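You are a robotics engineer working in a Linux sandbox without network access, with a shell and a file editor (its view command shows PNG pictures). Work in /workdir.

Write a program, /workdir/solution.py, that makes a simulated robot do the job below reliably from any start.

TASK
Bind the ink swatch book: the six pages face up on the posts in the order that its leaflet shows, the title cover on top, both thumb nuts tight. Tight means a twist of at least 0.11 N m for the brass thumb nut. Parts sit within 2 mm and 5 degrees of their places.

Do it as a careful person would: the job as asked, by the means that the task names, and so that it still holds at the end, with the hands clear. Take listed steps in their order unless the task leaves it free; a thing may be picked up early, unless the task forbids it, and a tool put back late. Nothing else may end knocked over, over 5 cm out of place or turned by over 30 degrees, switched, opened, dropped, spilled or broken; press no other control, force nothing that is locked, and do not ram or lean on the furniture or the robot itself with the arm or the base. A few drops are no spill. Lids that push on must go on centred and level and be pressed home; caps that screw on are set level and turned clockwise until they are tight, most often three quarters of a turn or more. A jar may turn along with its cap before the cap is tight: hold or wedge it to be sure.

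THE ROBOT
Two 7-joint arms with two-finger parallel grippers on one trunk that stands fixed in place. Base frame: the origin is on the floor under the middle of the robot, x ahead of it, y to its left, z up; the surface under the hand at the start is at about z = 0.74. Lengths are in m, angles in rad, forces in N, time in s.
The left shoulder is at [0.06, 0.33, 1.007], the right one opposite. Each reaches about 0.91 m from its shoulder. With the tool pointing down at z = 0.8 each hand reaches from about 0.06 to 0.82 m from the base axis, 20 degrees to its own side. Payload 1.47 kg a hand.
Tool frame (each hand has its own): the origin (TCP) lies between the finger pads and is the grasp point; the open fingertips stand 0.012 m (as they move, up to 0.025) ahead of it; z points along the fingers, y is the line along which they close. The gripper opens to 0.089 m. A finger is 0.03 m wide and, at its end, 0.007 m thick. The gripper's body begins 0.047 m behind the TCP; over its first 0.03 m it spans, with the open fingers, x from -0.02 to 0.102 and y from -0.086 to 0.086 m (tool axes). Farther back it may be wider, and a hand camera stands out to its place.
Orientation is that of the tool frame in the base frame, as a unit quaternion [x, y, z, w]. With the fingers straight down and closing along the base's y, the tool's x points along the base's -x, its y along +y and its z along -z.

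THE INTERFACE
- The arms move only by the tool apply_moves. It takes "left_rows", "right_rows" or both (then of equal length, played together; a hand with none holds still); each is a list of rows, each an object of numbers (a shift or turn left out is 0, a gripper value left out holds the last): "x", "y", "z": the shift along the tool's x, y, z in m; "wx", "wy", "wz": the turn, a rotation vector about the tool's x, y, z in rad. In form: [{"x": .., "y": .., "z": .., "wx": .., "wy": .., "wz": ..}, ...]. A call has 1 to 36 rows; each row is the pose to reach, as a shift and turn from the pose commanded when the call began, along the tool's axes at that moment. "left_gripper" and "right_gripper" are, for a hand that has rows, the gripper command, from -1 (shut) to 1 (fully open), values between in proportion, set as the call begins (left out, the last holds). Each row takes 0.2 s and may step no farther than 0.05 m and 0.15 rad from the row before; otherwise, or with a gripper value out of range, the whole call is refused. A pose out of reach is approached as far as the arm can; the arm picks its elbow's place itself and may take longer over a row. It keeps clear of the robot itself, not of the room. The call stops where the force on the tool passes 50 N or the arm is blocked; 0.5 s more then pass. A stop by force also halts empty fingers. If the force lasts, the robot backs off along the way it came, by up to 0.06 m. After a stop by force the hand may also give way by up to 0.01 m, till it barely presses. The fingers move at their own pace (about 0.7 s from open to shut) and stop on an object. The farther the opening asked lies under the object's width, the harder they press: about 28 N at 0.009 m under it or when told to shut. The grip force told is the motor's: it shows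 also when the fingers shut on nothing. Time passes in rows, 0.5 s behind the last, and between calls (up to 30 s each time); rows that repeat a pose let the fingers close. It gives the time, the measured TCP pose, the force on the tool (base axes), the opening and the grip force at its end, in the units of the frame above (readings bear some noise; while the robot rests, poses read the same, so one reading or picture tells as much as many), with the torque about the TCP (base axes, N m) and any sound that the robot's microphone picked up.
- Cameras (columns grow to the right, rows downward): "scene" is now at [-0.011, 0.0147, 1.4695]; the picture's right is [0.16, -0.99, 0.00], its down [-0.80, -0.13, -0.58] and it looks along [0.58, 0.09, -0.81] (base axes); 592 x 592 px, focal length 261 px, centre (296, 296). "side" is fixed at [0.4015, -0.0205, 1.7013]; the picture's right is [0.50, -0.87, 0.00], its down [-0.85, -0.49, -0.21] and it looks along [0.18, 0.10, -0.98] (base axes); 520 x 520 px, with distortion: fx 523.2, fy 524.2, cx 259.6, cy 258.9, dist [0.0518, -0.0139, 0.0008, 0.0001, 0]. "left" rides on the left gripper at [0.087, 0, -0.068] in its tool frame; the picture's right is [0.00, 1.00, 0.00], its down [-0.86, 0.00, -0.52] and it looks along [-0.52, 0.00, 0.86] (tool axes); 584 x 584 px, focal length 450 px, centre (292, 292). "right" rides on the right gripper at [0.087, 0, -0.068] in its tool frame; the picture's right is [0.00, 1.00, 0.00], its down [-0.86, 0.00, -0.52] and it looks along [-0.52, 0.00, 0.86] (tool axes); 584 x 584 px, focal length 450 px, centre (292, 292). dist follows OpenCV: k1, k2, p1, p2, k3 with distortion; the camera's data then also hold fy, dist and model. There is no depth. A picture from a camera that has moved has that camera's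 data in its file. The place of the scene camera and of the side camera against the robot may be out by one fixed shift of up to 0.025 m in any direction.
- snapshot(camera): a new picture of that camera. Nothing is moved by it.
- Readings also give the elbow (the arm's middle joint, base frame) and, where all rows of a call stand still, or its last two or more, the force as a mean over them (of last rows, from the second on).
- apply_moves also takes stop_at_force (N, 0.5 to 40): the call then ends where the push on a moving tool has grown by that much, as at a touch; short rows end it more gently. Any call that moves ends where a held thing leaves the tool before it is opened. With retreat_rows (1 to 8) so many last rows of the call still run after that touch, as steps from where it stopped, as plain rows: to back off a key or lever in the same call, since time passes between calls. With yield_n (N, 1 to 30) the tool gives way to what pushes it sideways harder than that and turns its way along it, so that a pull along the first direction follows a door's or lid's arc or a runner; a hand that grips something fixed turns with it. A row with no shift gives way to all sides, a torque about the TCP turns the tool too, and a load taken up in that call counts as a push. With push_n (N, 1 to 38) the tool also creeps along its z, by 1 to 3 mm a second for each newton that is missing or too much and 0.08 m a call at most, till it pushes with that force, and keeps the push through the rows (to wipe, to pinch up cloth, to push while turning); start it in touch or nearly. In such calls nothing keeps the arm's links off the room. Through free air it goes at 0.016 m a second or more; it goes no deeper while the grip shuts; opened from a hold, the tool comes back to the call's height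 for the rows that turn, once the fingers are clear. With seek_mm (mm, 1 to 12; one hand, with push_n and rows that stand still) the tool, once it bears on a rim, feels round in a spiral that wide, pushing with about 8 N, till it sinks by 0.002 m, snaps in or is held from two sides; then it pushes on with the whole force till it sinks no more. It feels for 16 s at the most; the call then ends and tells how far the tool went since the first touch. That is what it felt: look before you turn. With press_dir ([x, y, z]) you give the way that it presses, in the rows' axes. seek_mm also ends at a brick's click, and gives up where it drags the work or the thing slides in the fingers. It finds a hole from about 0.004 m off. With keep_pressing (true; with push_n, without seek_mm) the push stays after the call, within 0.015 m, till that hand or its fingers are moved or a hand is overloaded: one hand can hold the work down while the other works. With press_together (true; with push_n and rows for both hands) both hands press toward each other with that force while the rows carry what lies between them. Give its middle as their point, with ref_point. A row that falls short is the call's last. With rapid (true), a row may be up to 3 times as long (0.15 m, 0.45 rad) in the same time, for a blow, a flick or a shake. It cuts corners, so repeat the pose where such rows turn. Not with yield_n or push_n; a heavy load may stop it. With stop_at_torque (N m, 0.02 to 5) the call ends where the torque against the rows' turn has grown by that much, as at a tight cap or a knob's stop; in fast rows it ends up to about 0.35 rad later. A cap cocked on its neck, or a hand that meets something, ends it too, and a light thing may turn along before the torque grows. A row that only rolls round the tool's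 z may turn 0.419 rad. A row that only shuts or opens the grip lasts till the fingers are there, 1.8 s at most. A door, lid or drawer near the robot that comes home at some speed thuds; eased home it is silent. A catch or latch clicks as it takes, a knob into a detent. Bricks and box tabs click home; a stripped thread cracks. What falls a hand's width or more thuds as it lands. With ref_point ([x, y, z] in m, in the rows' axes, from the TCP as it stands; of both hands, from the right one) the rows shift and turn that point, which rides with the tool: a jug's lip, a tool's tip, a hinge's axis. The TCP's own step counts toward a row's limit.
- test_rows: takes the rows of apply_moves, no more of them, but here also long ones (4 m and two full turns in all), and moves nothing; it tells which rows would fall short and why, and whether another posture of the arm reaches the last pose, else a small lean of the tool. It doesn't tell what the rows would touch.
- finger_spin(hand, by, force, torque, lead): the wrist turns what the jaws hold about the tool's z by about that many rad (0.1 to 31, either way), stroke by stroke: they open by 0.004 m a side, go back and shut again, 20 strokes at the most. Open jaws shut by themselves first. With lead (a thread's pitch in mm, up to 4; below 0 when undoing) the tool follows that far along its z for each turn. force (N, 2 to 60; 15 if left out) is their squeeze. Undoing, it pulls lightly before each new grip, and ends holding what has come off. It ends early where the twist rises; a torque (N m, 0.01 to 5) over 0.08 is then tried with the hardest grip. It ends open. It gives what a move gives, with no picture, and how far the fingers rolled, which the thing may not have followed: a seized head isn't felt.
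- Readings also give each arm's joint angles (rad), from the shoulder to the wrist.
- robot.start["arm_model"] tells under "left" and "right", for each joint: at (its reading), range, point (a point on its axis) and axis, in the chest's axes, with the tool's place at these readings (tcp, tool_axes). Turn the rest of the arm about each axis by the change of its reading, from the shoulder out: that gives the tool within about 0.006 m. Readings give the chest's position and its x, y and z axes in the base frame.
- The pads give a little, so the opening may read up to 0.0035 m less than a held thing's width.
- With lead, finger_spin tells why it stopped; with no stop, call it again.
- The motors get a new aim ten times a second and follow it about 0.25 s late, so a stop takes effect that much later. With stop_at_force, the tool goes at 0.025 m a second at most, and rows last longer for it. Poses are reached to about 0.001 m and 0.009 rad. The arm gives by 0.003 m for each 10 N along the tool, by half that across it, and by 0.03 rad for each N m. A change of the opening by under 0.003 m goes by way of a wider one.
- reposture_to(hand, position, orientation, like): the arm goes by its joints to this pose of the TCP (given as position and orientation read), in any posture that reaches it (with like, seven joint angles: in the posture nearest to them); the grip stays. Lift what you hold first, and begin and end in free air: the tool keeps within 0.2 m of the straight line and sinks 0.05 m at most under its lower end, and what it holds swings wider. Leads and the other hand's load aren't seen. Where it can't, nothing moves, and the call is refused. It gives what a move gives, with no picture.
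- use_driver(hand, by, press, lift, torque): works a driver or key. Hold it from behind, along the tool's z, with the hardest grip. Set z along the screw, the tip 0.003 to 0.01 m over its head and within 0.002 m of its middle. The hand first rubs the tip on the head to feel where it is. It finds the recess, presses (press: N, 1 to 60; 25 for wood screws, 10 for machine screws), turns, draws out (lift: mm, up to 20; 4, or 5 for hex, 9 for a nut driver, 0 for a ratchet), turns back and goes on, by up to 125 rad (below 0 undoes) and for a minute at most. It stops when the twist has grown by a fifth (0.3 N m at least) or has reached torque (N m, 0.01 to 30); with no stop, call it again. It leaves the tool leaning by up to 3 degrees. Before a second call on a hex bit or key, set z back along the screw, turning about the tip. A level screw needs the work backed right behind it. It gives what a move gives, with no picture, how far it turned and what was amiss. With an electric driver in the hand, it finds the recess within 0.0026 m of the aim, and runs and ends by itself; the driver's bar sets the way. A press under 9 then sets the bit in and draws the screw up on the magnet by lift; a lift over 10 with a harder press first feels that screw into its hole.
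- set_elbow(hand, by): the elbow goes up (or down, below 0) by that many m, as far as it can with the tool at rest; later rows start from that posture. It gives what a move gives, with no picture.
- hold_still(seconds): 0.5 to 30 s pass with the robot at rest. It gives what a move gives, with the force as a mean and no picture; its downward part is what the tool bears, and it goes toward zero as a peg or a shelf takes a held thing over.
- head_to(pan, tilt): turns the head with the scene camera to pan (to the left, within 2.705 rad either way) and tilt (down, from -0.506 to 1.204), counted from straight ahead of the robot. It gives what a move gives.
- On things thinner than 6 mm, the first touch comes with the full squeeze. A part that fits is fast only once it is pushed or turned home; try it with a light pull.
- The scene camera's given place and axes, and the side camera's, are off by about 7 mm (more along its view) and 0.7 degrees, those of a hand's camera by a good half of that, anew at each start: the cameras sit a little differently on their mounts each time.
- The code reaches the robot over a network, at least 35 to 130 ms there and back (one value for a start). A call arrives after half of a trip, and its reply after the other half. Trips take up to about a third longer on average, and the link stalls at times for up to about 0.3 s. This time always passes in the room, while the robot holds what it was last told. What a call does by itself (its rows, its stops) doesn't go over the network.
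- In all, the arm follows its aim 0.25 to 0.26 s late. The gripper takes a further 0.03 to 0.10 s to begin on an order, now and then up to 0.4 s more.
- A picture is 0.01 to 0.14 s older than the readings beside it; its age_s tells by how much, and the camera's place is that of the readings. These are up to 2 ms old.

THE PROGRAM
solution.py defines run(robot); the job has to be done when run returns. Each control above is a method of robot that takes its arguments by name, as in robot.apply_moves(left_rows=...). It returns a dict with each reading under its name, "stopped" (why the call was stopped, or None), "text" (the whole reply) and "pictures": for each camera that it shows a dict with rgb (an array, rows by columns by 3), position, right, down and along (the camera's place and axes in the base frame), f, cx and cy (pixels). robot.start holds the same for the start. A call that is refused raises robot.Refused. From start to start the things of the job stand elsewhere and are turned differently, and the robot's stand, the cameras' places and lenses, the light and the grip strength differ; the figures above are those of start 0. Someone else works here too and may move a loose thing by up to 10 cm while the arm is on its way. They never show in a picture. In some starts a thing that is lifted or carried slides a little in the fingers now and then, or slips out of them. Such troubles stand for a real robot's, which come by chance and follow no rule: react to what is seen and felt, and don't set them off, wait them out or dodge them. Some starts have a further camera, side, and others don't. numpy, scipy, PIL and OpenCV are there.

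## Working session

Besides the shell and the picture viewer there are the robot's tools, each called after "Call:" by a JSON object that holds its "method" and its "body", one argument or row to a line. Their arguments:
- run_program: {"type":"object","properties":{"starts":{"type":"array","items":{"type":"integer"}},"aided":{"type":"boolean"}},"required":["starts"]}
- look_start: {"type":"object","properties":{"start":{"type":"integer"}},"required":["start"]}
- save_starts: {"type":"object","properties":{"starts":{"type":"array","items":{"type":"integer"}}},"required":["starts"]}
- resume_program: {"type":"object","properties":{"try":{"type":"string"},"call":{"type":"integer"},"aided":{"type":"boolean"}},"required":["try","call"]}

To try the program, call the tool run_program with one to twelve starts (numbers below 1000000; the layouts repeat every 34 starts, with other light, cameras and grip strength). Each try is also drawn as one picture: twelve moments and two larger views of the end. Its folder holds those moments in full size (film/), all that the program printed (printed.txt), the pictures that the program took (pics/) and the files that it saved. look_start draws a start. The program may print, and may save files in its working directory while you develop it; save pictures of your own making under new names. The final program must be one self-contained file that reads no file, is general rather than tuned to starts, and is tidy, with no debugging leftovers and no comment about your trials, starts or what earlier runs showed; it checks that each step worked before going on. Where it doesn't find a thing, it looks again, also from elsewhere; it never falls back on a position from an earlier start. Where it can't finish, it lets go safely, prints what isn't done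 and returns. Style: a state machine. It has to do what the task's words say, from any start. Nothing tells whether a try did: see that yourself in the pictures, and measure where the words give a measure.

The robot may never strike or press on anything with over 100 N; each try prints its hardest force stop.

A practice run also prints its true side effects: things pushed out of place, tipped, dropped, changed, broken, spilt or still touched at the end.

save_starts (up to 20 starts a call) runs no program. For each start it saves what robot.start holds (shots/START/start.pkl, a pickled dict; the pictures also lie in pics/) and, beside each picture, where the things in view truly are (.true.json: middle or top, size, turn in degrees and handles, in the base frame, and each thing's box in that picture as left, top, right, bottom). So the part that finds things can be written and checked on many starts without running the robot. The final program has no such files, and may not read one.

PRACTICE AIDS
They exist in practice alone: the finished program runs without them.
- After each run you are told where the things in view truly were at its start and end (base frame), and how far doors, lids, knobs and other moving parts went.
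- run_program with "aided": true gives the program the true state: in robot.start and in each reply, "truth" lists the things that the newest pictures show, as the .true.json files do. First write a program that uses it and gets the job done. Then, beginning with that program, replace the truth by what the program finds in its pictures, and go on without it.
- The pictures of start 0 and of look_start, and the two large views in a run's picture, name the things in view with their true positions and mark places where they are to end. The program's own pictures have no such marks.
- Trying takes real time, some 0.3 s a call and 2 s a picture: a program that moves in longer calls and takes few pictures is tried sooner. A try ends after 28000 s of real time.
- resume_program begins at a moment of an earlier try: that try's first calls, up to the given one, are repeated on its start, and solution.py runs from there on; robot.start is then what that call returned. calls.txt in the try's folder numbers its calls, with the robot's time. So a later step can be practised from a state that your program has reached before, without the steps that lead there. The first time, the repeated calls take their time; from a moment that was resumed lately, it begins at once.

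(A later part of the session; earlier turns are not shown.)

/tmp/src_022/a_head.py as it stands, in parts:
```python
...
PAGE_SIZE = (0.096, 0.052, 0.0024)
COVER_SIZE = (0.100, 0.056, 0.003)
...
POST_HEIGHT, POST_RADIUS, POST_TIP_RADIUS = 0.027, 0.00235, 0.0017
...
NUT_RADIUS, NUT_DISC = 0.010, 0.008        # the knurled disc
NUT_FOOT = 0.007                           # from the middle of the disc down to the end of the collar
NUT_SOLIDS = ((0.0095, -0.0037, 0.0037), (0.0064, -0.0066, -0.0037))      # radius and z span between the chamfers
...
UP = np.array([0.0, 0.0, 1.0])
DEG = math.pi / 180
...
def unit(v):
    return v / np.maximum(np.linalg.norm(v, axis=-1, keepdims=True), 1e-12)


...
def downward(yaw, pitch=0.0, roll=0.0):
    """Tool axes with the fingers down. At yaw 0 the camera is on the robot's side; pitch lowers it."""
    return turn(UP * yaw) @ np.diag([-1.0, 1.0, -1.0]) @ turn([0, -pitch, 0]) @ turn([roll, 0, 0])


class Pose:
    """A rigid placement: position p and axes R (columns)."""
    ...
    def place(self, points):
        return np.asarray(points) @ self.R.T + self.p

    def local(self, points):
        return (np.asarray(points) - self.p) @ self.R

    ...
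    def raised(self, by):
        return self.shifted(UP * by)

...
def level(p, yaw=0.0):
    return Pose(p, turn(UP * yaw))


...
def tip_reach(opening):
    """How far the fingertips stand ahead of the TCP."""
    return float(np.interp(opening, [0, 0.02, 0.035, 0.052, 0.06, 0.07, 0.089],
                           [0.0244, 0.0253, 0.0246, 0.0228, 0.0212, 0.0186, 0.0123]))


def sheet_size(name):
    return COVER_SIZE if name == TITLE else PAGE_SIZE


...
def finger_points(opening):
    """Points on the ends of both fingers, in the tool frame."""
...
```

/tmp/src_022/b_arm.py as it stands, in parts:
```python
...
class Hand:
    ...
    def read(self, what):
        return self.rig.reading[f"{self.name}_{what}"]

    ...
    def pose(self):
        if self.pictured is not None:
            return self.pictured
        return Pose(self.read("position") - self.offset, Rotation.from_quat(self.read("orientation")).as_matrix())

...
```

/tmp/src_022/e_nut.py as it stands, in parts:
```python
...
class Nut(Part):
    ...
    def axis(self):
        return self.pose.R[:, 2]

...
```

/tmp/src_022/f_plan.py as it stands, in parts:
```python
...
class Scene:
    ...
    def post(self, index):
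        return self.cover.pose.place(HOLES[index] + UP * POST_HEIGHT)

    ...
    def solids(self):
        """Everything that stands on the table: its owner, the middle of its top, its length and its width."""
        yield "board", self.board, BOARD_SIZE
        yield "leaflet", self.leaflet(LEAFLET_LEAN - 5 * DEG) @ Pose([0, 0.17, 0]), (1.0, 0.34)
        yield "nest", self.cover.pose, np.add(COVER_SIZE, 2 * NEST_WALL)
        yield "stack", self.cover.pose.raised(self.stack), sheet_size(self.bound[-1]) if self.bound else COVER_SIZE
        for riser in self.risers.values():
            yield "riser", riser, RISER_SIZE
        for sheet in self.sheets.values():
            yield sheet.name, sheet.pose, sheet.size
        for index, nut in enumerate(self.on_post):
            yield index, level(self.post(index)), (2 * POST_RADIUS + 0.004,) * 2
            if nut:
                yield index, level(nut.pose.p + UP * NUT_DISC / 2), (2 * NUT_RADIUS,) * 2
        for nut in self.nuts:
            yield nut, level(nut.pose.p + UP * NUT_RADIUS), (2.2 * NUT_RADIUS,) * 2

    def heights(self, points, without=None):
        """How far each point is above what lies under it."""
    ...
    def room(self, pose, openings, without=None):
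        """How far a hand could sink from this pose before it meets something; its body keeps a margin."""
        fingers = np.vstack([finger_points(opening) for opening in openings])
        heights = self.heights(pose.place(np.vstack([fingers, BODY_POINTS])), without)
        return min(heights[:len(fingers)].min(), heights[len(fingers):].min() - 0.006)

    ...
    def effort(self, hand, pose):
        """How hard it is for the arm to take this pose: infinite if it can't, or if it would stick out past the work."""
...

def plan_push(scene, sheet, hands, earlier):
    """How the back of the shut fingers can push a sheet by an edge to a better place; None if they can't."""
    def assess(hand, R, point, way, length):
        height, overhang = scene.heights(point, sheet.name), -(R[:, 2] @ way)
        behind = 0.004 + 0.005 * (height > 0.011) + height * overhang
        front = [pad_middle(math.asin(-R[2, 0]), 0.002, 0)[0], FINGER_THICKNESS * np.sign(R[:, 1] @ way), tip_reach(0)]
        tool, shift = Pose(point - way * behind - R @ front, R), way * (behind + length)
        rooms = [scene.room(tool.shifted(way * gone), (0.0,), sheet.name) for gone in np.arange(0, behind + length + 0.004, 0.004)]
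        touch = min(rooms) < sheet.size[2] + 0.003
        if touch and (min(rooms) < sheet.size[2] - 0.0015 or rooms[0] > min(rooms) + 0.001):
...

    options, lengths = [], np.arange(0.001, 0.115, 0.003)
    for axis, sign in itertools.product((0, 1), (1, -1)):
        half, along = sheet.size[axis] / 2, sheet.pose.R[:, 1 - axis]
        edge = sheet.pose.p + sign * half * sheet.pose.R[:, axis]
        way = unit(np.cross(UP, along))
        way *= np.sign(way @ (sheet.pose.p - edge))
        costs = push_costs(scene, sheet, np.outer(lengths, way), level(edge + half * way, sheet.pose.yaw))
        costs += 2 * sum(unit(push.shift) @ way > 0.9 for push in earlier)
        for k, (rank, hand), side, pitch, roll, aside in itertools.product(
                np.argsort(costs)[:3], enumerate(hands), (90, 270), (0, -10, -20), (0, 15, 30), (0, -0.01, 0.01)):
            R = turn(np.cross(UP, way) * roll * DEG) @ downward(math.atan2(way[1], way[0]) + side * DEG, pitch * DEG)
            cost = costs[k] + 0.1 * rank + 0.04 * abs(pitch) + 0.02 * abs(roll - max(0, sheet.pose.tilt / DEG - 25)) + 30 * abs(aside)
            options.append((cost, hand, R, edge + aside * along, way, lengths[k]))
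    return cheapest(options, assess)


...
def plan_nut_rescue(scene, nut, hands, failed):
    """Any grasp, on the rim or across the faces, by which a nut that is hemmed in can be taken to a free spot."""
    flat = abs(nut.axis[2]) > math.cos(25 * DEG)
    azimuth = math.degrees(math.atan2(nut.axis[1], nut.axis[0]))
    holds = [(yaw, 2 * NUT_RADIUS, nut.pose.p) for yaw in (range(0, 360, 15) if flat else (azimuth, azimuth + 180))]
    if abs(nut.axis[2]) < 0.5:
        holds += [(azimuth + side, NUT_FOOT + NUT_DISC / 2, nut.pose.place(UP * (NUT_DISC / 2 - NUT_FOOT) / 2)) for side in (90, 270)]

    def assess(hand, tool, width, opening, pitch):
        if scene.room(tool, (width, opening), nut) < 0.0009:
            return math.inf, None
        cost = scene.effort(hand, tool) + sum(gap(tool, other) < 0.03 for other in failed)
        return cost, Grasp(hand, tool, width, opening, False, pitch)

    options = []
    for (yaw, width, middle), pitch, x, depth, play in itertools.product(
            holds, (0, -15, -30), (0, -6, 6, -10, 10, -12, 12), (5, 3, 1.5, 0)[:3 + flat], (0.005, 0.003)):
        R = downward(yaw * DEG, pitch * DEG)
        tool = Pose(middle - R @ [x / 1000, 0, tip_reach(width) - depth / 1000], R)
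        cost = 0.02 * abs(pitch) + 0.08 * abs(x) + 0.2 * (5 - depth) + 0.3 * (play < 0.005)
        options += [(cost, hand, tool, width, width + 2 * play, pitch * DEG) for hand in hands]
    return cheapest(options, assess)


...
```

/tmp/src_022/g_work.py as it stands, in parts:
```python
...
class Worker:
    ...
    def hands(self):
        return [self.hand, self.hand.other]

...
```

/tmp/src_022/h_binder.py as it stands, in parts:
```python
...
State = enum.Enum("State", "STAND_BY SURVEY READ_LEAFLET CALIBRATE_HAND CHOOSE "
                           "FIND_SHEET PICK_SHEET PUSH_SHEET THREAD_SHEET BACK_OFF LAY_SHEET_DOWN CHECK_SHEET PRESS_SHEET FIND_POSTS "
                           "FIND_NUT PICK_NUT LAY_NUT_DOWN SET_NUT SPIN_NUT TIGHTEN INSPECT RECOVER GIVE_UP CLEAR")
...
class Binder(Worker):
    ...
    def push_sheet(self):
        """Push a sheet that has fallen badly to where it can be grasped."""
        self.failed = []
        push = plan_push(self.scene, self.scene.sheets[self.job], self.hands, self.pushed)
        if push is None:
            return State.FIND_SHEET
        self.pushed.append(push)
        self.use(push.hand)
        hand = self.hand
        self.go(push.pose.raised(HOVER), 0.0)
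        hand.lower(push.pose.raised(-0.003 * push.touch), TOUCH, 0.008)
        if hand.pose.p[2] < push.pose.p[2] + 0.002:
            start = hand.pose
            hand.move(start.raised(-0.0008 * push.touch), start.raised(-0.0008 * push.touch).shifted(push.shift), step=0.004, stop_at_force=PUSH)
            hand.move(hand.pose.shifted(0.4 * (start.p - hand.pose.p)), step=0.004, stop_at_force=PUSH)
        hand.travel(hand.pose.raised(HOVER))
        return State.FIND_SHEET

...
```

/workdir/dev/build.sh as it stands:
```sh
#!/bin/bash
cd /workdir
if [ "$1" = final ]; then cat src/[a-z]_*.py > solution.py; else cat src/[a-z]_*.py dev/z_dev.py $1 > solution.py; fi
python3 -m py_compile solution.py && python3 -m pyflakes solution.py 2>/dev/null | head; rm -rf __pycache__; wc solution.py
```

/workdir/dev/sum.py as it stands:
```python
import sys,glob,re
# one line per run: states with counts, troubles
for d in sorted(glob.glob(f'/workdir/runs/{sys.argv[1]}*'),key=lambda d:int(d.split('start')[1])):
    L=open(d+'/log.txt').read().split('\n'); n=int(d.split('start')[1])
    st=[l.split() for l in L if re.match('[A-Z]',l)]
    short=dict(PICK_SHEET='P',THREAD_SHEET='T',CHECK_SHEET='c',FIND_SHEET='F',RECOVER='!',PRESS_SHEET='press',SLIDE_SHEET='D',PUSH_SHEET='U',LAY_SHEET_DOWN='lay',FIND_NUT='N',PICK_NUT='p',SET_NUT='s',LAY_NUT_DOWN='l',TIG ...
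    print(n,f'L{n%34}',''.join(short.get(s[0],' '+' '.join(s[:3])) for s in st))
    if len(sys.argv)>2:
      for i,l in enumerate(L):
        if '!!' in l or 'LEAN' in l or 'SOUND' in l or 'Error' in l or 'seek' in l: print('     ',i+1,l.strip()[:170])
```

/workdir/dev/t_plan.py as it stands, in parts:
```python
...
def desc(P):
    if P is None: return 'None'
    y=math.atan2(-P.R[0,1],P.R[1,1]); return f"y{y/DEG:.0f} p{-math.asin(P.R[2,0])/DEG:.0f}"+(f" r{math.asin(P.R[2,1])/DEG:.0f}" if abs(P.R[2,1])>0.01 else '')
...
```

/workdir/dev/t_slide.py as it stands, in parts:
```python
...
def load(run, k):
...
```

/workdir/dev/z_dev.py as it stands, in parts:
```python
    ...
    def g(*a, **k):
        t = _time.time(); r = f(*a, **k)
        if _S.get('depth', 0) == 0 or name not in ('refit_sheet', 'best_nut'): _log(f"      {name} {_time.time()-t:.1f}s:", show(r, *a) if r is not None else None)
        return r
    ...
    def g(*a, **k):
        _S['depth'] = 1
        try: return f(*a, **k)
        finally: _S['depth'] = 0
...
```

View /workdir/dev/m1.png

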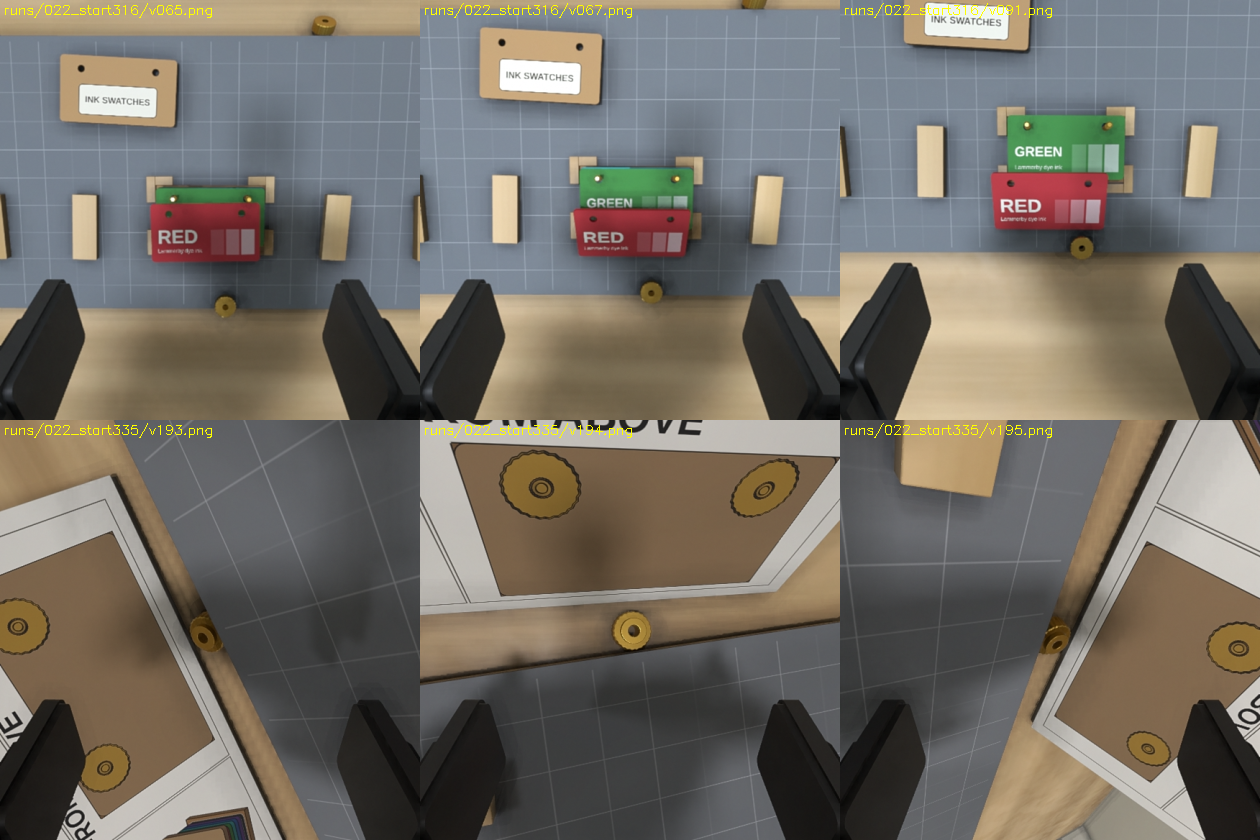

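```bash
cd /workdir && cat dev/moved.py dev/losses.py | head -60; for b in 014 015 016 017; do echo == $b; grep -l "dropped on purpose" runs/${b}_*/log.txt 2>/dev/null | wc -l; python3 dev/sum.py $b 2>/dev/null | cut -c1-170; done; for d in runs/023_*; do echo $d $(grep -c . $d/calls.txt) $(grep -c snapshot $d/calls.txt) $(grep -c reposture $d/calls.txt); done
```

```text
import sys,glob,pickle,numpy as np
# things whose true place changed while the hands were not on them
for d in sorted(glob.glob(f'/workdir/runs/{sys.argv[1]}*'),key=lambda d:int(d.split('start')[1])):
    last={}; out=[]
    for f in sorted(glob.glob(d+'/v*.pkl')):
        v=pickle.load(open(f,'rb')); 
        for t in v['truth']:
            if 'nut' in t['name']:
                c=np.array(t['centre']); seen=last.setdefault('nuts',[])
                if c[2]<0.765 and all(np.linalg.norm(c-o)>0.006 for o in seen): seen.append(c); out.append(f"{f[-8:-4]} nut {c*1e3} t{t['tilt']}")
                continue
            c=np.array(t['centre']); n=t['name']
            if n in last and np.linalg.norm((c-last[n])[:2])>0.004 and c[2]<0.77 and not ('post cover' in last and np.linalg.norm((c-last['post cover'])[:2])<0.003 and n!='post cover'): out.append(f"{f[-8:-4]} {n} {last[n]*1e3}->{c*1e3}")
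            if c[2]<0.77: last[n]=c
    print(d.split('/')[-1],' | '.join(out))
import sys,re,glob
for d in sorted(glob.glob(f'/workdir/runs/{sys.argv[1]}*')):
    L=open(d+'/log.txt').read().split('\n'); plan=None; carried=0; out=[]
    for i,l in enumerate(L):
        if re.search('plan_(sheet|nut)_(grasp|rescue).*open',l): plan=l
        if re.search(r'gripper=-',l) and ' n1 ' in l: close=i; carried+=1
        if l.startswith('RECOVER') and re.search('left the tool|not seen in the hand',l):
            if L[i-1].startswith('      refit') and i-close>14: continue
            mv=[re.search(r'n(\d+) .* (y\S+ p\S+ r\S+) o([\d.]+) g(\d+)',m) for m in L[close:i] if 'apply_' in m]
            out.append(f"  {l.split()[1]} t{l.split()[2][1:]} "+re.sub(r'.*\] ','',plan.split('then')[0])+' | '+' '.join(f"n{m.group(1)}:o{float(m.group(3)):.0f}g{m.group(4)}" for m in mv[:6])+' '+mv[-1].group(2))
    if out: print(d.split('/')[-1]); print('\n'.join(out[:4]))
== 014
0
7 L7 
== 015
0
7 L7 S R C! C! PTc PTc PTc PTc PTTc PTc PTc Npsooottttttttttttttt END t711 real1065
35 L1 S R C C PTc PTc PTc PTc PTc PTTc PTc Npsooottttttttttttttt END t685 real1017
37 L3 S R C C PTc PTc PTTc PTTc PTc PTc PTTTc Npsl Traceback (most recent TypeError: bad operand END t293 real392
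39 L5 S R C! C PTc PTTc PTc PTc PT!FPT!FPF!F!Fc PTTT!Fc PTTc Npsooottttttttttttttt END t944 real1251
41 L7 S R C! C! PTc PTc PTc PTc PTc PTc PTc Npsooottttttttttttttt END t688 real1046
48 L14 S R C C PTc PTc PTc PTc PTc PTc PTTTTTc NpNplNpsooottttttttttttttt END t772 real1115
51 L17 S R C C PTTc PTTTc PTc PTTTc PTc PTc PTc Npsoottttttttttttttt END t710 real1052
57 L23 S R C C! PTc PTc PTc PTTc PTc PTc PFPTc Npsooottttttttttttttt END t695 real997
60 L26 S R C C PTc PTTc PTc PTc PTc PTc PTc Npsooottttttttttttttt END t708 real1004
63 L29 S R C C! PTc PTc PTc PTc PTc PTc PFPTTc Npsooottttttttttttttt END t744 real1114
64 L30 S R C C PTc PTc PTTTc PT!FPTc PTc PTc PTc Npsooottttttttttttttt END t714 real1199
75 L7 S R C C! PTc PTc PTcpressc PTc PTc PTc PTc Npsooottttttttttttttt END t726 real1044
== 016
0
105 L3 S R C C PTc PTTc PTc PTTc PTc PT!FPP!FPFPFc PTc Npso o o Npso o o t t I. END t826 real1132
109 L7 S R C C PTc PTc PTc PTc PTc PTTc PTTc Npso o o Npso o o o t t I. END t745 real1121
112 L10 S R C C PTc PTTc PTc PTc PTTc PTc PTc Npso o NplNpso o t t I. END t713 real960
114 L12 S R C C PTc PTc PTc PTc PTc PTTc PFPTc NplNpso o Npso o o t t I. END t805 real1048
117 L15 S R C C PTc PTc PTc PTc PTc PTTc PTc NpNpNpNpso o o Npso o o t t I. END t757 real1025
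120 L18 S R C C PTc PTc PTc PTTTc PTc PTc PTc Npso o o NplNplNpso o t t I. END t759 real1026
123 L21 S R C C PTc PTTT!Fc PTc PTTc PTTcpressc PTc PTTc Npso o o Npso o o t t I. END t766 real1067
125 L23 S R C C PTc PTc PTc PTTTc PTc PTc PTc Npso o o NplNplNpso o o t t I. END t774 real1066
128 L26 S R C C PTc PTc PTc PTc PTc PTc PTc Npso o o NplNplNpso o o t t I. END t777 real1056
130 L28 S R C C PTc PTc PTc PTc PTc PTTc PFPTc Npso o o NplNplNpso o o t t I. END t768 real988
131 L29 S R C C PTc PTTc PTc PTc PTc PTTTc PTc Npso o o Npso o o t t I. END t759 real1062
132 L30 S R C C PTc PTTc PTTc PTc PTc PTc PTc Npso o o Npso o t t I. END t661 real905
== 017
10
136 L0 S R C C PT!FPDFPDFPDFPPF!F!F!F!F!F!F!F!F!F!F. END t799 real1015
137 L1 S R C C PT!FPDFPDFPPTc PT!Fcpresscpressc PT!FPFPTc PT!FPFPTcpresscpresscpresscpresscpresscpresscpresscpresscpresscpresscpresscpresscpresscpressc. END t487 real586
138 L2 S R C C PT!FPDF!FPDF!FPDF!FPF!FPFPFPF!F!F!F. END t721 real933
140 L4 S R C C PT!FPTc PT!FPPPTc PT!FPTc PT!FP!FPTcFc PT!FPTc PT!FPTc PT!FPTc N. END t381 real494
141 L5 S R C C PT!FPDFPDFPDFPF!F!F!F!F!F!F!F!F!F!F. END t805 real985
143 L7 S R C C PT!FPTc PT!FPTc PT!Fc PT!FPTc PT!FPDFPDFPDFPTlayFPTc PT!FPTc PT!FPTc N. END t494 real675
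148 L12 S R C C PT!FPTTc PT!FPDFPDFPDFPFPF!F!F!F!F!F!F!F!F!F. END t888 real1113
153 L17 S R C C PT!FPTc PT!FPTc PT!FPFPTc PT!FPTc PT!FPTc PT!FPTTc PT!FPDFP!FPFPFPDFPFPDFPTTTTc N. END t560 real823
159 L23 S R C C PT!FPDFPPDFPPDFPPF!F!F!F!F!F!F!F!F!F!F. END t913 real1126
165 L29 S R C C PT!FPPDFcFcFcFcFcpressc PT!FPDFPPDFPPDFPFcFcpressc PT!FPTc PT!FPTTTc PT!FPFPFPDFPFPDFP!T!T!T!T!T!T!T!T!T!T!T!T!T!T. END t680 real912
runs/023_start1000 342 98 17
runs/023_start1003 274 89 10
runs/023_start1006 322 107 9
runs/023_start1009 329 102 16
runs/023_start1012 364 110 16
runs/023_start1015 283 90 14
runs/023_start1018 295 95 6
runs/023_start1021 284 93 4
runs/023_start1024 309 106 4
runs/023_start1027 372 101 4
runs/023_start1030 331 113 7
runs/023_start1033 299 100 6
```

```bash
cd /workdir && cat dev/t_slide.py | head -40
```

```text
from t_plan import *
def load(run, k):
    n=int(run.split('start')[1])%34
    class R: start=pickle.load(open(f'/workdir/shots/{n}/start.pkl','rb'))
    rig=Rig(R); s=pickle.load(open(f'/workdir/runs/{run}/s{k:03d}.pkl','rb')); sc=Scene()
    sc.set_board(PostCover(Pose(*s['cover']),ON_A_LEVEL)); sc.leaflet_foot=s['foot']; sc.risers=dict(enumerate(Pose(*r) for r in s['risers']))
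    sc.sheets={n:Sheet(n,Pose(*p)) for n,p in s['sheets'].items()}; sc.bound=s['bound']; sc.nuts=[Nut(Pose(*p)) for p in s['nuts']]
    sc.on_post=[p and Nut(Pose(*p)) for p in s['on_post']]
    for h in rig.hands: h.parking.p[1]=sc.board.p[1]+0.38*h.side; h.pictured=h.parking
    return rig,sc,s
if __name__=='__main__':
  for k in map(int,sys.argv[2:]):
    rig,sc,s=load(sys.argv[1],k); sh=sc.sheets[s['job']]
    t=time.time(); g=plan_sheet_grasp(sc,sh,rig.hands,[],False); print(sh.pose.p*1e3,sh.pose.tilt/DEG,g and (desc(g.pose),g.touch),'%.1fs'%(time.time()-t))
    t=time.time(); p=plan_slide(sc,sh,rig.hands); print('   ',p and (p[0].name,p[1].p*1e3,desc(p[1]),p[2]*1e3),'%.1fs'%(time.time()-t))
```

```bash
cd /workdir && grep -l -i "torque" dev/ex*.py; head -c 600 dev/ex9.py; echo; grep -h "SOUND" runs/022_*/log.txt | sed -E 's/[0-9.]+/N/g' | sort | uniq -c; grep -h "hardest" runs/022_*/log.txt | head -3; awk 'length>140' solution.py | wc -l; awk 'length>130' solution.py | wc -l; awk 'length>120' solution.py | wc -l; python3 -m pyflakes --version; python3 -m black --version
```

```text
dev/ex6.py


# ---- dev: touch the board after calibrating
_ch = Binder.calibrate_hand
def _ch2(self):
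    r = _ch(self); sc, h = self.scene, self.hand
    spot = min(sc.free_spots(0.035), key=lambda p: np.linalg.norm(p - sc.cover.pose.p - [-0.05, 0.1 * h.side, 0]) + 10 * abs(p[2] - sc.board.p[2]))
    P = Pose(spot + UP * tip_reach(0), downward(h.kinematics.azimuth(Pose(spot, downward(0))) + math.pi))
    self.go(P.raised(0.012), 0.0); h.set_opening(0.0)
    h.lower(P.raised(-0.006), 2, 0.012); z = h.pose.p[2]; h.look()
    _log(f"      TOUCH {h.name} finger-minus-camera {(z - P.p[2])*1e3:.1f} {(h.pose.
3
23
55
python3.13: No module named pyflakes
python3.13: No module named black
```

```bash
cd /workdir/dev && cat t_plan.py | head -20; cat > t_gap.py <<'E'
from t_slide import *
import glob
ks=sorted(int(f[-7:-4]) for f in glob.glob('/workdir/runs/022_start335/s*.pkl'))
rig,sc,s=load('022_start335',[k for k in ks if k>520][0])
nut=sc.nuts[0]; print(nut.pose.p, nut.axis, 'board',sc.board.p,'foot',sc.leaflet_foot, sc.board.local(nut.pose.p))
W=2*NUT_RADIUS
for pitch in (-60,-50,-45,-40,-30,-15,0,15,30):
  for yaw in (0,180):
    best=[]
    for x in (0,-6,6,-10,10,-12,12):
      for depth in (5,3,1.5,0):
        R=downward(yaw*DEG,pitch*DEG); tool=Pose(nut.pose.p-R@[x/1000,0,tip_reach(W)-depth/1000],R)
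        best.append((round(sc.room(tool,(W,W+0.006),nut)*1e3,1),x,depth,[round(sc.effort(h,tool),1) for h in rig.hands]))
    print(pitch,yaw,max(best))
E
python3 t_gap.py
```

```text
from off import *
import json
def truth_of(n):
    th={}
    for f in glob.glob(f'/workdir/shots/{n}/pics/*.true.json'):
        for t in json.load(open(f))['things']: th[(t['name'],tuple(t['centre']))]=t
    return list(th.values())
def make(n):
    class R: start=pickle.load(open(f'/workdir/shots/{n}/start.pkl','rb'))
    rig=Rig(R); th=truth_of(n); sc=Scene()
    S=true_sheets(th); g=[s for s in S if s.name=='title'][0].pose.p-[0.11,0.08,0]
    sc.set_board(PostCover(level([g[0],g[1],0.755],-math.pi/2),ON_A_LEVEL)); sc.leaflet_foot=0.125+0.03
    sc.sheets={s.name:s for s in S}; sc.risers=[level([*s.pose.p[:2],0.76],s.pose.yaw) for s in S]
    for t in th:
        if 'nut' in t['name']:
            R_=turn([0,(-1 if t['centre'][0]<g[0] else 1)*t['tilt']*DEG,0]); c=np.array(t['centre']); z=(0.752 if c[2]>0.755 else 0.74)+nut_height(t['tilt']*DEG)
            sc.nuts.append(Nut(Pose([*(c+R_[:,2]*0.0015)[:2],z],R_)))
    for h in rig.hands: h.parking.p[1]=g[1]+0.38*h.side; h.pictured=h.parking
    return rig,sc
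def desc(P):
[0.87 0.05 0.75] [-0. -0. -1.] board [0.73 0.07 0.75] foot 0.14100000000000001 [ 0.02  0.14 -0.01]
-60 0 (np.float64(-205.7), -12, 5, [inf, inf])
-60 180 (np.float64(-2.5), -12, 0, [np.float64(0.7), inf])
-50 0 (np.float64(-159.3), -12, 5, [inf, inf])
-50 180 (np.float64(0.1), -12, 0, [np.float64(0.7), inf])
-45 0 (np.float64(-134.3), -12, 5, [inf, inf])
-45 180 (np.float64(-1.1), -12, 0, [np.float64(0.7), inf])
-40 0 (np.float64(-108.1), -12, 5, [inf, inf])
-40 180 (np.float64(-2.6), -10, 0, [inf, inf])
-30 0 (np.float64(-53.6), -12, 5, [inf, inf])
-30 180 (np.float64(-6.4), -10, 0, [inf, inf])
-15 0 (np.float64(-4.8), -12, 0, [inf, inf])
-15 180 (np.float64(-17.2), 12, 0, [inf, inf])
0 0 (np.float64(-7.9), 0, 0, [inf, inf])
0 180 (np.float64(-46.6), 12, 0, [inf, inf])
15 0 (np.float64(-8.6), 6, 0, [inf, inf])
15 180 (np.float64(-72.6), 12, 0, [inf, inf])
30 0 (np.float64(-6.4), 10, 0, [inf, inf])
30 180 (np.float64(-94.9), 12, 5, [inf, inf])
```

```bash
cd /workdir && python3 - <<'E'
import re
def sub(f,a,b):
    s=open(f).read(); assert s.count(a)==1,(f,a,s.count(a)); open(f,'w').write(s.replace(a,b))
f='src/f_plan.py'
sub(f,'''        yield "stack", self.cover.pose.raised(self.stack), sheet_size(self.bound[-1]) if self.bound else COVER_SIZE
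''','''        yield "stack", self.cover.pose.raised(self.stack), np.add(PAGE_SIZE, 2 * BOOK_MARGIN)
''')
sub(f,'''            yield index, level(self.post(index)), (2 * POST_RADIUS + 0.004,) * 2
''','''            yield index, level(self.post(index) + UP * BOOK_MARGIN), (2 * (POST_RADIUS + BOOK_MARGIN),) * 2
''')
sub(f,'''may go

''','''may go
BOOK_MARGIN = 0.0025                       # kept round the stack and the posts, since the book lies loose in its nest

''')
sub(f,'''def plan_push(scene, sheet, hands, earlier):
    """How the back of the shut fingers can push a sheet by an edge to a better place; None if they can't."""''',
'''def plan_push(scene, sheet, hands, earlier, least):
    """How the back of the shut fingers can push a sheet to a better place, at least that far off; None if they can't."""''')
sub(f,'''        costs += 2 * sum(unit(push.shift) @ way > 0.9 for push in earlier)
''','''        costs += 2 * sum(unit(push.shift) @ way > 0.9 for push in earlier) + 10 * (lengths < least)
''')
sub(f,'''holds, (0, -15, -30), (0, -6, 6, -10, 10, -12, 12), (5''','''holds, (0, -15, -30, -50), (0, -6, 6, -10, 10, -12, 12, -14), (5''')
f='src/h_binder.py'
sub(f,'''        push = plan_push(self.scene, self.scene.sheets[self.job], self.hands, self.pushed)
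''','''        least = min(0.012 * (self.lately[State.PUSH_SHEET] - 3), 0.04)
        push = plan_push(self.scene, self.scene.sheets[self.job], self.hands, self.pushed, least)
''')
E
dev/build.sh; cd dev; head -12 off.py; cat > t_gap.py <<'E'
from t_slide import *
import glob
def ks(run): return sorted(int(f[-7:-4]) for f in glob.glob(f'/workdir/runs/{run}/s*.pkl'))
rig,sc,s=load('022_start335',[k for k in ks('022_start335') if k>520][0])
t=time.time(); g=plan_nut_rescue(sc,sc.nuts[0],rig.hands,[]); print(g and (g.pose.p*1e3,desc(g.pose),g.opening),time.time()-t)
for run in ('022_start316','022_start318'):
  for k in ks(run):
    s=pickle.load(open(f'/workdir/runs/{run}/s{k:03d}.pkl','rb'))
    if s['state']=='PUSH_SHEET' and s['job'] in ('red','title'):
        rig,sc,s=load(run,k); sh=sc.sheets[s['job']]; out=[]
        for least in (0,0.012,0.024,0.04):
            p=plan_push(sc,sh,rig.hands,[],least); out.append(p and (np.round(p.shift[:2]*1e3).tolist(),bool(p.touch)))
        print(run,k,np.round(sh.pose.p*1e3),round(sh.pose.tilt/DEG),out)
E
python3 t_gap.py
```

```text
  2289  13768 117121 solution.py
import sys,glob,pickle,time,os
sys.path.insert(0,'/workdir/dev')
from data import *
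for f in sorted(glob.glob('/workdir/src/[a-z]_*.py')): exec(compile(open(f).read(),f,'exec'))
np.set_printoptions(precision=2,suppress=True,linewidth=220)
class FakeHand:
    def __init__(s,name):
        s.name=name; s.mount_error=Pose(np.zeros(3)); s.frame_error=np.zeros(3); s.white_balance=np.ones(3,np.float32); s.opening=0.089
def dataset(d):
    recs=load(d); H={n:FakeHand(n) for n in HANDS}; th={}
    for r in recs:
        H[r['hand']].opening=r['opening']; r['view']=View(r['pic'],H[r['hand']])
None 2.2343270778656006
022_start316 200 [605.  73. 781.] 21 [([-34.0, 2.0], False), ([-34.0, 2.0], False), ([-34.0, 2.0], False), ([-49.0, 3.0], False)]
022_start316 217 [570.  73. 769.] 31 [([11.0, -0.0], True), ([-22.0, 0.0], False), ([-34.0, 0.0], False), ([-0.0, 44.0], False)]
022_start316 225 [570.  73. 768.] 30 [([11.0, 0.0], True), ([-22.0, -0.0], False), ([-34.0, -0.0], False), ([-0.0, 44.0], False)]
022_start316 232 [565.  66. 767.] 26 [([17.0, 0.0], True), ([17.0, 0.0], True), ([0.0, -29.0], False), ([0.0, -44.0], False)]
022_start316 237 [565.  66. 767.] 26 [([17.0, 0.0], True), ([17.0, 0.0], True), ([0.0, -29.0], True), ([0.0, -44.0], True)]
022_start316 244 [557.  66. 765.] 20 [([-11.0, -0.0], False), ([-0.0, 17.0], False), ([-0.0, 29.0], False), ([-0.0, 44.0], False)]
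022_start316 261 [556.  68. 765.] 20 [([-11.0, -0.0], False), ([0.0, -22.0], False), ([-0.0, 29.0], False), ([-0.0, 44.0], False)]
022_start316 289 [557.  80. 764.] 20 [([-11.0, 0.0], False), ([-0.0, 17.0], False), ([-0.0, 29.0], False), ([-0.0, 44.0], False)]
022_start316 316 [558.  73. 765.] 20 [([-11.0, 0.0], False), ([0.0, 17.0], False), ([0.0, 29.0], False), ([1.0, 44.0], False)]
022_start316 324 [559.  73. 765.] 21 [([-11.0, 0.0], False), ([-17.0, 0.0], False), ([0.0, 29.0], False), ([0.0, 44.0], False)]
022_start316 331 [558.  82. 765.] 21 [([-11.0, 0.0], False), ([-0.0, 17.0], False), ([-0.0, 29.0], False), ([-0.0, 44.0], False)]
022_start318 225 [586.  -6. 774.] 39 [([57.0, 0.0], False), ([57.0, 0.0], False), ([57.0, 0.0], False), ([57.0, 0.0], False)]
022_start318 234 [592.  -6. 772.] 34 [([33.0, -0.0], True), ([33.0, -0.0], True), ([33.0, -0.0], True), ([45.0, -1.0], True)]
```

```bash
cd /workdir && python3 - <<'E'
def sub(f,a,b):
    s=open(f).read(); assert s.count(a)==1,(f,a,s.count(a)); open(f,'w').write(s.replace(a,b))
f='src/f_plan.py'
sub(f,'''(0, -6, 6, -10, 10, -12, 12, -14), (5''','''(0, -6, 6, -10, 10, -12, 12), (5''')
sub(f,'''    if abs(nut.axis[2]) < 0.5:
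''','''    if flat and nut.axis[2] < 0:
        holds += [(yaw, 2 * NUT_SOLIDS[1][0], nut.pose.p + UP * NUT_FOOT) for yaw in range(0, 360, 15)]
    if abs(nut.axis[2]) < 0.5:
''')
E
cd dev; cat > t_gap.py <<'E'
from t_slide import *
import glob
def ks(run): return sorted(int(f[-7:-4]) for f in glob.glob(f'/workdir/runs/{run}/s*.pkl'))
rig,sc,s=load('022_start335',[k for k in ks('022_start335') if k>520][0])
t=time.time(); g=plan_nut_rescue(sc,sc.nuts[0],rig.hands,[]); print(g and (g.pose.p*1e3,desc(g.pose),g.opening),time.time()-t)
nut=sc.nuts[0]; W=0.0128
for pitch in (-60,-50,-45,-40,-30):
    R=downward(math.pi,pitch*DEG)
    for x,depth in ((-12,1.5),(-12,3),(-10,0),(-12,0),(-13,2)):
        tool=Pose(nut.pose.p+UP*NUT_FOOT-R@[x/1000,0,tip_reach(W)-depth/1000],R); P=tool.place(finger_points(W))
        print(pitch,x,depth,'low %.1f'%((P[:,2].min()-nut.pose.p[2])*1e3),'room %.1f %.1f'%(sc.room(tool,(W,W+0.006),nut)*1e3, sc.heights(P,nut).min()*1e3),sc.effort(rig.hands[0],tool))
E
python3 t_gap.py
```

```text
(array([859.25,  46.64, 773.81]), 'y180 p-50', 0.0228) 3.8137829303741455
-60 -12 1.5 low 3.7 room 3.6 3.7 0.6358719653902439
-60 -12 3 low 2.9 room 2.8 3.0 0.6644946290047477
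-60 -10 0 low 2.7 room -1.4 -1.3 0.6045489976123475
-60 -12 0 low 4.4 room 4.3 4.5 0.6075881941162046
-60 -13 2 low 4.3 room 4.2 4.3 0.6468352302505436
-50 -12 1.5 low 3.7 room 2.8 3.0 0.6601354994331737
-50 -12 3 low 2.8 room 1.3 1.6 0.6962820132406637
-50 -10 0 low 3.2 room 0.4 0.4 0.6068095612169124
-50 -12 0 low 4.7 room 4.2 4.5 0.6250281593766284
-50 -13 2 low 4.2 room 2.1 2.3 0.6817829353994677
-45 -12 1.5 low 3.8 room 0.5 0.8 0.6797844099077985
-45 -12 3 low 2.8 room -0.9 -0.6 0.7346961534051495
-45 -10 0 low 3.5 room 2.5 2.8 0.6110196548778968
-45 -12 0 low 4.9 room 1.9 2.2 0.6389290616855106
-45 -13 2 low 4.2 room -0.3 0.0 0.7229567096627538
-40 -12 1.5 low 3.9 room -1.7 -1.4 inf
-40 -12 3 low 2.8 room -3.0 -2.8 inf
-40 -10 0 low 3.8 room 0.5 0.8 inf
-40 -12 0 low 5.1 room -0.3 0.0 inf
-40 -13 2 low 4.2 room -2.5 -2.2 inf
-30 -12 1.5 low 4.2 room -5.7 -5.5 inf
-30 -12 3 low 2.9 room -7.0 -6.7 inf
-30 -10 0 low 4.5 room -3.4 -3.1 inf
-30 -12 0 low 5.5 room -4.4 -4.2 inf
-30 -13 2 low 4.3 room -6.7 -6.4 inf
```

```bash
cd /workdir && python3 - <<'E'
def sub(f,a,b):
    s=open(f).read(); assert s.count(a)==1,(f,a,s.count(a)); open(f,'w').write(s.replace(a,b))
sub('src/f_plan.py','''    if flat and nut.axis[2] < 0:
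        holds += [(yaw, 2 * NUT_SOLIDS[1][0], nut.pose.p + UP * NUT_FOOT) for yaw in range(0, 360, 15)]
''','')
E
rm -rf /tmp/src_pre_wrap; cp -r src /tmp/src_pre_wrap; grep -n '.\{121,\}' src/*.py
```

```text
src/a_head.py:176:    sides = grid(across[[0, 5, 10]], [inner, inner + FINGER_THICKNESS], tip - np.array([0.004, 0.008, 0.016, 0.023, 0.03]))
src/b_arm.py:137:            return [Pose(start.p + t * (goal.p - start.p), turn(lean0 + t * (lean1 - lean0)) @ downward(yaw0 + t * (yaw1 - yaw0)))
src/b_arm.py:153:            if np.linalg.norm(poses[0].p - start.p) > 0.049 or np.linalg.norm(turn_vector(start.R.T @ poses[0].R)) > 0.148:
src/c_view.py:136:    one, other = (line_edges(foot + s * radius, foot + s * radius + UP * height, s, inside, kind, spacing) for s in (side, -side))
src/c_view.py:162:        pixels, along, across = (view.pixels(part.pose.place(edges.points + 1e-4 * way)) for way in (0, edges.along, edges.across))
src/c_view.py:168:        colour, brass = (sum(sample(image, lines + k * along[:, None]) for k in (-1, 0, 1)) / 3 for image in (view.rgb, view.brass))
src/c_view.py:172:        response = np.select([inside == BRIGHTER, inside == DARKER, inside == BRASS], [fall.mean(axis=2), -fall.mean(axis=2), brass_fall],
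src/c_view.py:199:    stiffness = np.r_[np.concatenate([part.slack for part in parts]), [0.02 if calibrate else 1e-8] * 6, [0.1] * 4] ** -2.0
src/c_view.py:220:        hits = sum(np.sum((np.abs(match.linearise()[0] + growth[match.kind]) < FIT_TOLERANCE[match.kind]) & (match.weight > 0.3)) for match in own)
src/c_view.py:256:        cover = np.clip(np.minimum(x - x0, x1 - x) / step + 0.5, 0, 1) * np.clip(np.minimum(y - y0, y1 - y) / step + 0.5, 0, 1)
src/d_sheet.py:32:        self.face = ring_edges(HOLES[0], HOLE_RADIUS, 14, DARKER, HOLE) + ring_edges(HOLES[1], HOLE_RADIUS, 14, DARKER, HOLE)
src/d_sheet.py:61:    starts = [np.zeros(6)] + [sign * step for step in np.diag([0.005, 0.005, 0.005, 0.25, 0.2, 0.1]) for sign in (1, -1)]
src/d_sheet.py:76:    image = blur(np.log(view.rgb.min(axis=2) + 20), 0.0006 * view.focal[0] / np.linalg.norm(planes[0].p - view.camera.p))
src/d_sheet.py:77:    kinds = [(INKS[0], 8, paint((0.0, -0.024, 0.047, 0.011), PATTERN_STEP, SWATCHES))] * any(name in INKS for name in names)
src/d_sheet.py:145:    return max((cover for cover in covers if cover.support > 0.78 and cover.seen > 0.9), key=lambda c: c.support, default=None)
src/e_nut.py:56:    for row, column in np.argwhere((smooth >= cv2.dilate(smooth, np.ones((21, 21), np.uint8))) & (smooth > 0.25) & (clear > 0)):
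src/e_nut.py:66:    across = [np.eye(3) - np.outer(ray, ray) for ray in (unit(place - view.camera.p) for view, place in zip(views, places))]
src/e_nut.py:67:    return np.linalg.solve(sum(across) + 0.01 * np.eye(3), sum(A @ place for A, place in zip(across, places)) + 0.01 * np.mean(places, axis=0))
src/e_nut.py:99:                       for flip in (0, math.pi) for shift in (-0.002, 0, 0.002) for lean in [np.zeros(3), *0.2 * ring(4)]],
src/f_plan.py:99:        """How hard it is for the arm to take this pose: infinite if it can't, or if it would stick out past the work."""
src/f_plan.py:134:    """Of (cost, ...) options the result with the least cost in all; assess gives an option's further cost and result."""
src/f_plan.py:208:        further, then = max((threading_pose(scene, hand, sheet.name, tool.inverse() @ pose @ level([0, 0, 0], squared), width)
src/f_plan.py:248:    """How the back of the shut fingers can push a sheet to a better place, at least that far off; None if they can't."""
src/f_plan.py:254:        rooms = [scene.room(tool.shifted(way * gone), (0.0,), sheet.name) for gone in np.arange(0, behind + length + 0.004, 0.004)]
src/f_plan.py:273:            cost = costs[k] + 0.1 * rank + 0.04 * abs(pitch) + 0.02 * abs(roll - max(0, sheet.pose.tilt / DEG - 25)) + 30 * abs(aside)
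src/f_plan.py:360:        return cost + (posts if then is None else rests)[key], Grasp(hand, tool, 2 * NUT_RADIUS, NUT_OPENING, False, then)
src/f_plan.py:375:                ways[key] += [(cost + 3 * (1 - hold) + 0.01 * abs(x) + 0.08 * max(0, abs(x) - 8) + 0.1 * max(0, 4 - depth), point, then)
src/f_plan.py:377:        options += [(cost + 0.5 * abs(pitch), hand, R, point, then) for cost, point, then in ways[key] for hand in hands]
src/f_plan.py:387:        holds += [(azimuth + side, NUT_FOOT + NUT_DISC / 2, nut.pose.place(UP * (NUT_DISC / 2 - NUT_FOOT) / 2)) for side in (90, 270)]
src/f_plan.py:406:    """The tool pose with these axes, swung about the vertical by the angle, that has the fingers round an upright nut."""
src/f_plan.py:423:    """The tool pose in which to lay a sheet held as grip on an empty riser, or else on a free spot; None if there is none."""
src/f_plan.py:434:    places = [(0, riser) for riser in scene.risers.values()] + [(1, level(spot, scene.board.yaw)) for spot in scene.free_spots(0.065)[::3]]
src/f_plan.py:501:            if all(scene.heights(arm.forward(joints)[0].raised(rise).place(points)).min() > 2 * TRAVEL_GAP for rise, *joints in way):
src/g_work.py:11:    return aim(np.array([x, y, TABLE_GUESS]), 0.47, downward(math.pi, np.interp(x, [0.5, 0.6, 0.72], [-8, -18, -33]) * DEG))
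src/g_work.py:70:        for x, y in sorted(OVERVIEW_SPOTS, key=lambda spot: 0 if near is None else np.linalg.norm(near[:2] - spot) + abs(spot[0] - 0.6)):
src/g_work.py:92:        """Add to the scene what looks like a loose nut in a picture from above, if it is so far apart from the known ones."""
src/g_work.py:134:        for view in self.looks_at(guess.raised(stack).p, 0.19, [(away, 0), (180, -5), (-away, 0), (away, -25)], [self.hand]):
src/g_work.py:138:                cover = refit_cover(first.pose if first else guess, views, slack, stack, [nut is None for nut in self.scene.on_post])
src/h_binder.py:5:                           "FIND_SHEET PICK_SHEET PUSH_SHEET THREAD_SHEET BACK_OFF LAY_SHEET_DOWN CHECK_SHEET PRESS_SHEET FIND_POSTS "
src/h_binder.py:87:            pose = aim(plane.place([0, 0.045, 0]), 0.58, downward(hand.side * yaw * DEG, 15 * DEG, hand.side * 30 * DEG))
src/h_binder.py:101:        cover = sheets and self.measure_cover(level([*scene.cover.pose.p[:2], cover_level(sheets)], scene.cover.pose.yaw), ON_A_LEVEL)
src/h_binder.py:139:        for view in itertools.chain(self.looks_at(near, 0.27, angles[:1]), self.looks_at(near, 0.22, angles[1:]), self.overviews(near)):
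src/h_binder.py:192:            hand.move(start.raised(-0.0008 * push.touch), start.raised(-0.0008 * push.touch).shifted(push.shift), step=0.004, stop_at_force=PUSH)
src/h_binder.py:200:        hand.travel(grasp.pose.raised(HOVER / 2), opening=grasp.opening if abs(grasp.opening - hand.opening) > 0.003 else None)
src/h_binder.py:215:        guesses = [view.tool @ self.grip @ level([x, 0, 0], yaw) for x in (0, -0.01, 0.01) for yaw in (0, -0.2, 0.2, -0.35, 0.35)]
src/h_binder.py:267:            self.scene.sheets[self.job] = Sheet(self.job, pose.raised(sheet_size(self.job)[2] - self.scene.heights(pose.p)))
src/h_binder.py:289:                            if sheet and sheet.support > CLEARLY_SEEN and sheet.read_name(view) in (name, None)), (None, None))
src/h_binder.py:336:            for guess in sorted(scene.nuts, key=lambda nut: (nut is not self.nut, np.linalg.norm(nut.pose.p - scene.post(self.job)))):
src/h_binder.py:344:                    scene.nuts = [nut] + [other for other in scene.nuts if other not in scene.nuts_near(nut.pose.p, 1.3 * NUT_RADIUS)]
src/h_binder.py:356:        grasp = plan_nut_grasp(scene, nut, self.hands, self.job, self.failed) or plan_nut_rescue(scene, nut, self.hands, self.failed)
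src/h_binder.py:392:            starts = [last.shifted(view.tool.R[:, 0] * x - UP * z) for x in (-0.003, 0, 0.003) for z in (0, 0.002, 0.004)]
src/h_binder.py:405:        pose = nut_rest_pose(self.scene, self.hand, self.grip, upright if self.rest_pitch is None else self.rest_pitch)[1]
src/h_binder.py:465:            return [round_nut(middle, R, angle) for angle in np.linspace(start, end, math.ceil(abs(end - start) / 0.13) + 1)[1:]]
src/h_binder.py:472:            stopped = hand.play(arc(STROKE / 2, -STROKE / 2), stop_at_torque=NUT_TORQUE, push_n=3, press_dir=(-hand.pose.R[2]).tolist())
src/h_binder.py:485:            stopped = hand.act("finger_spin", hand=hand.name, by=31.0, force=15, torque=NUT_TORQUE, lead=THREAD_PITCH_MM)["stopped"]
src/h_binder.py:538:        print(f"Not done ({self.trouble}). Sheets not bound: {', '.join(sheets) or 'none'}. Nuts not tight: {self.tight.count(False)}.")
```

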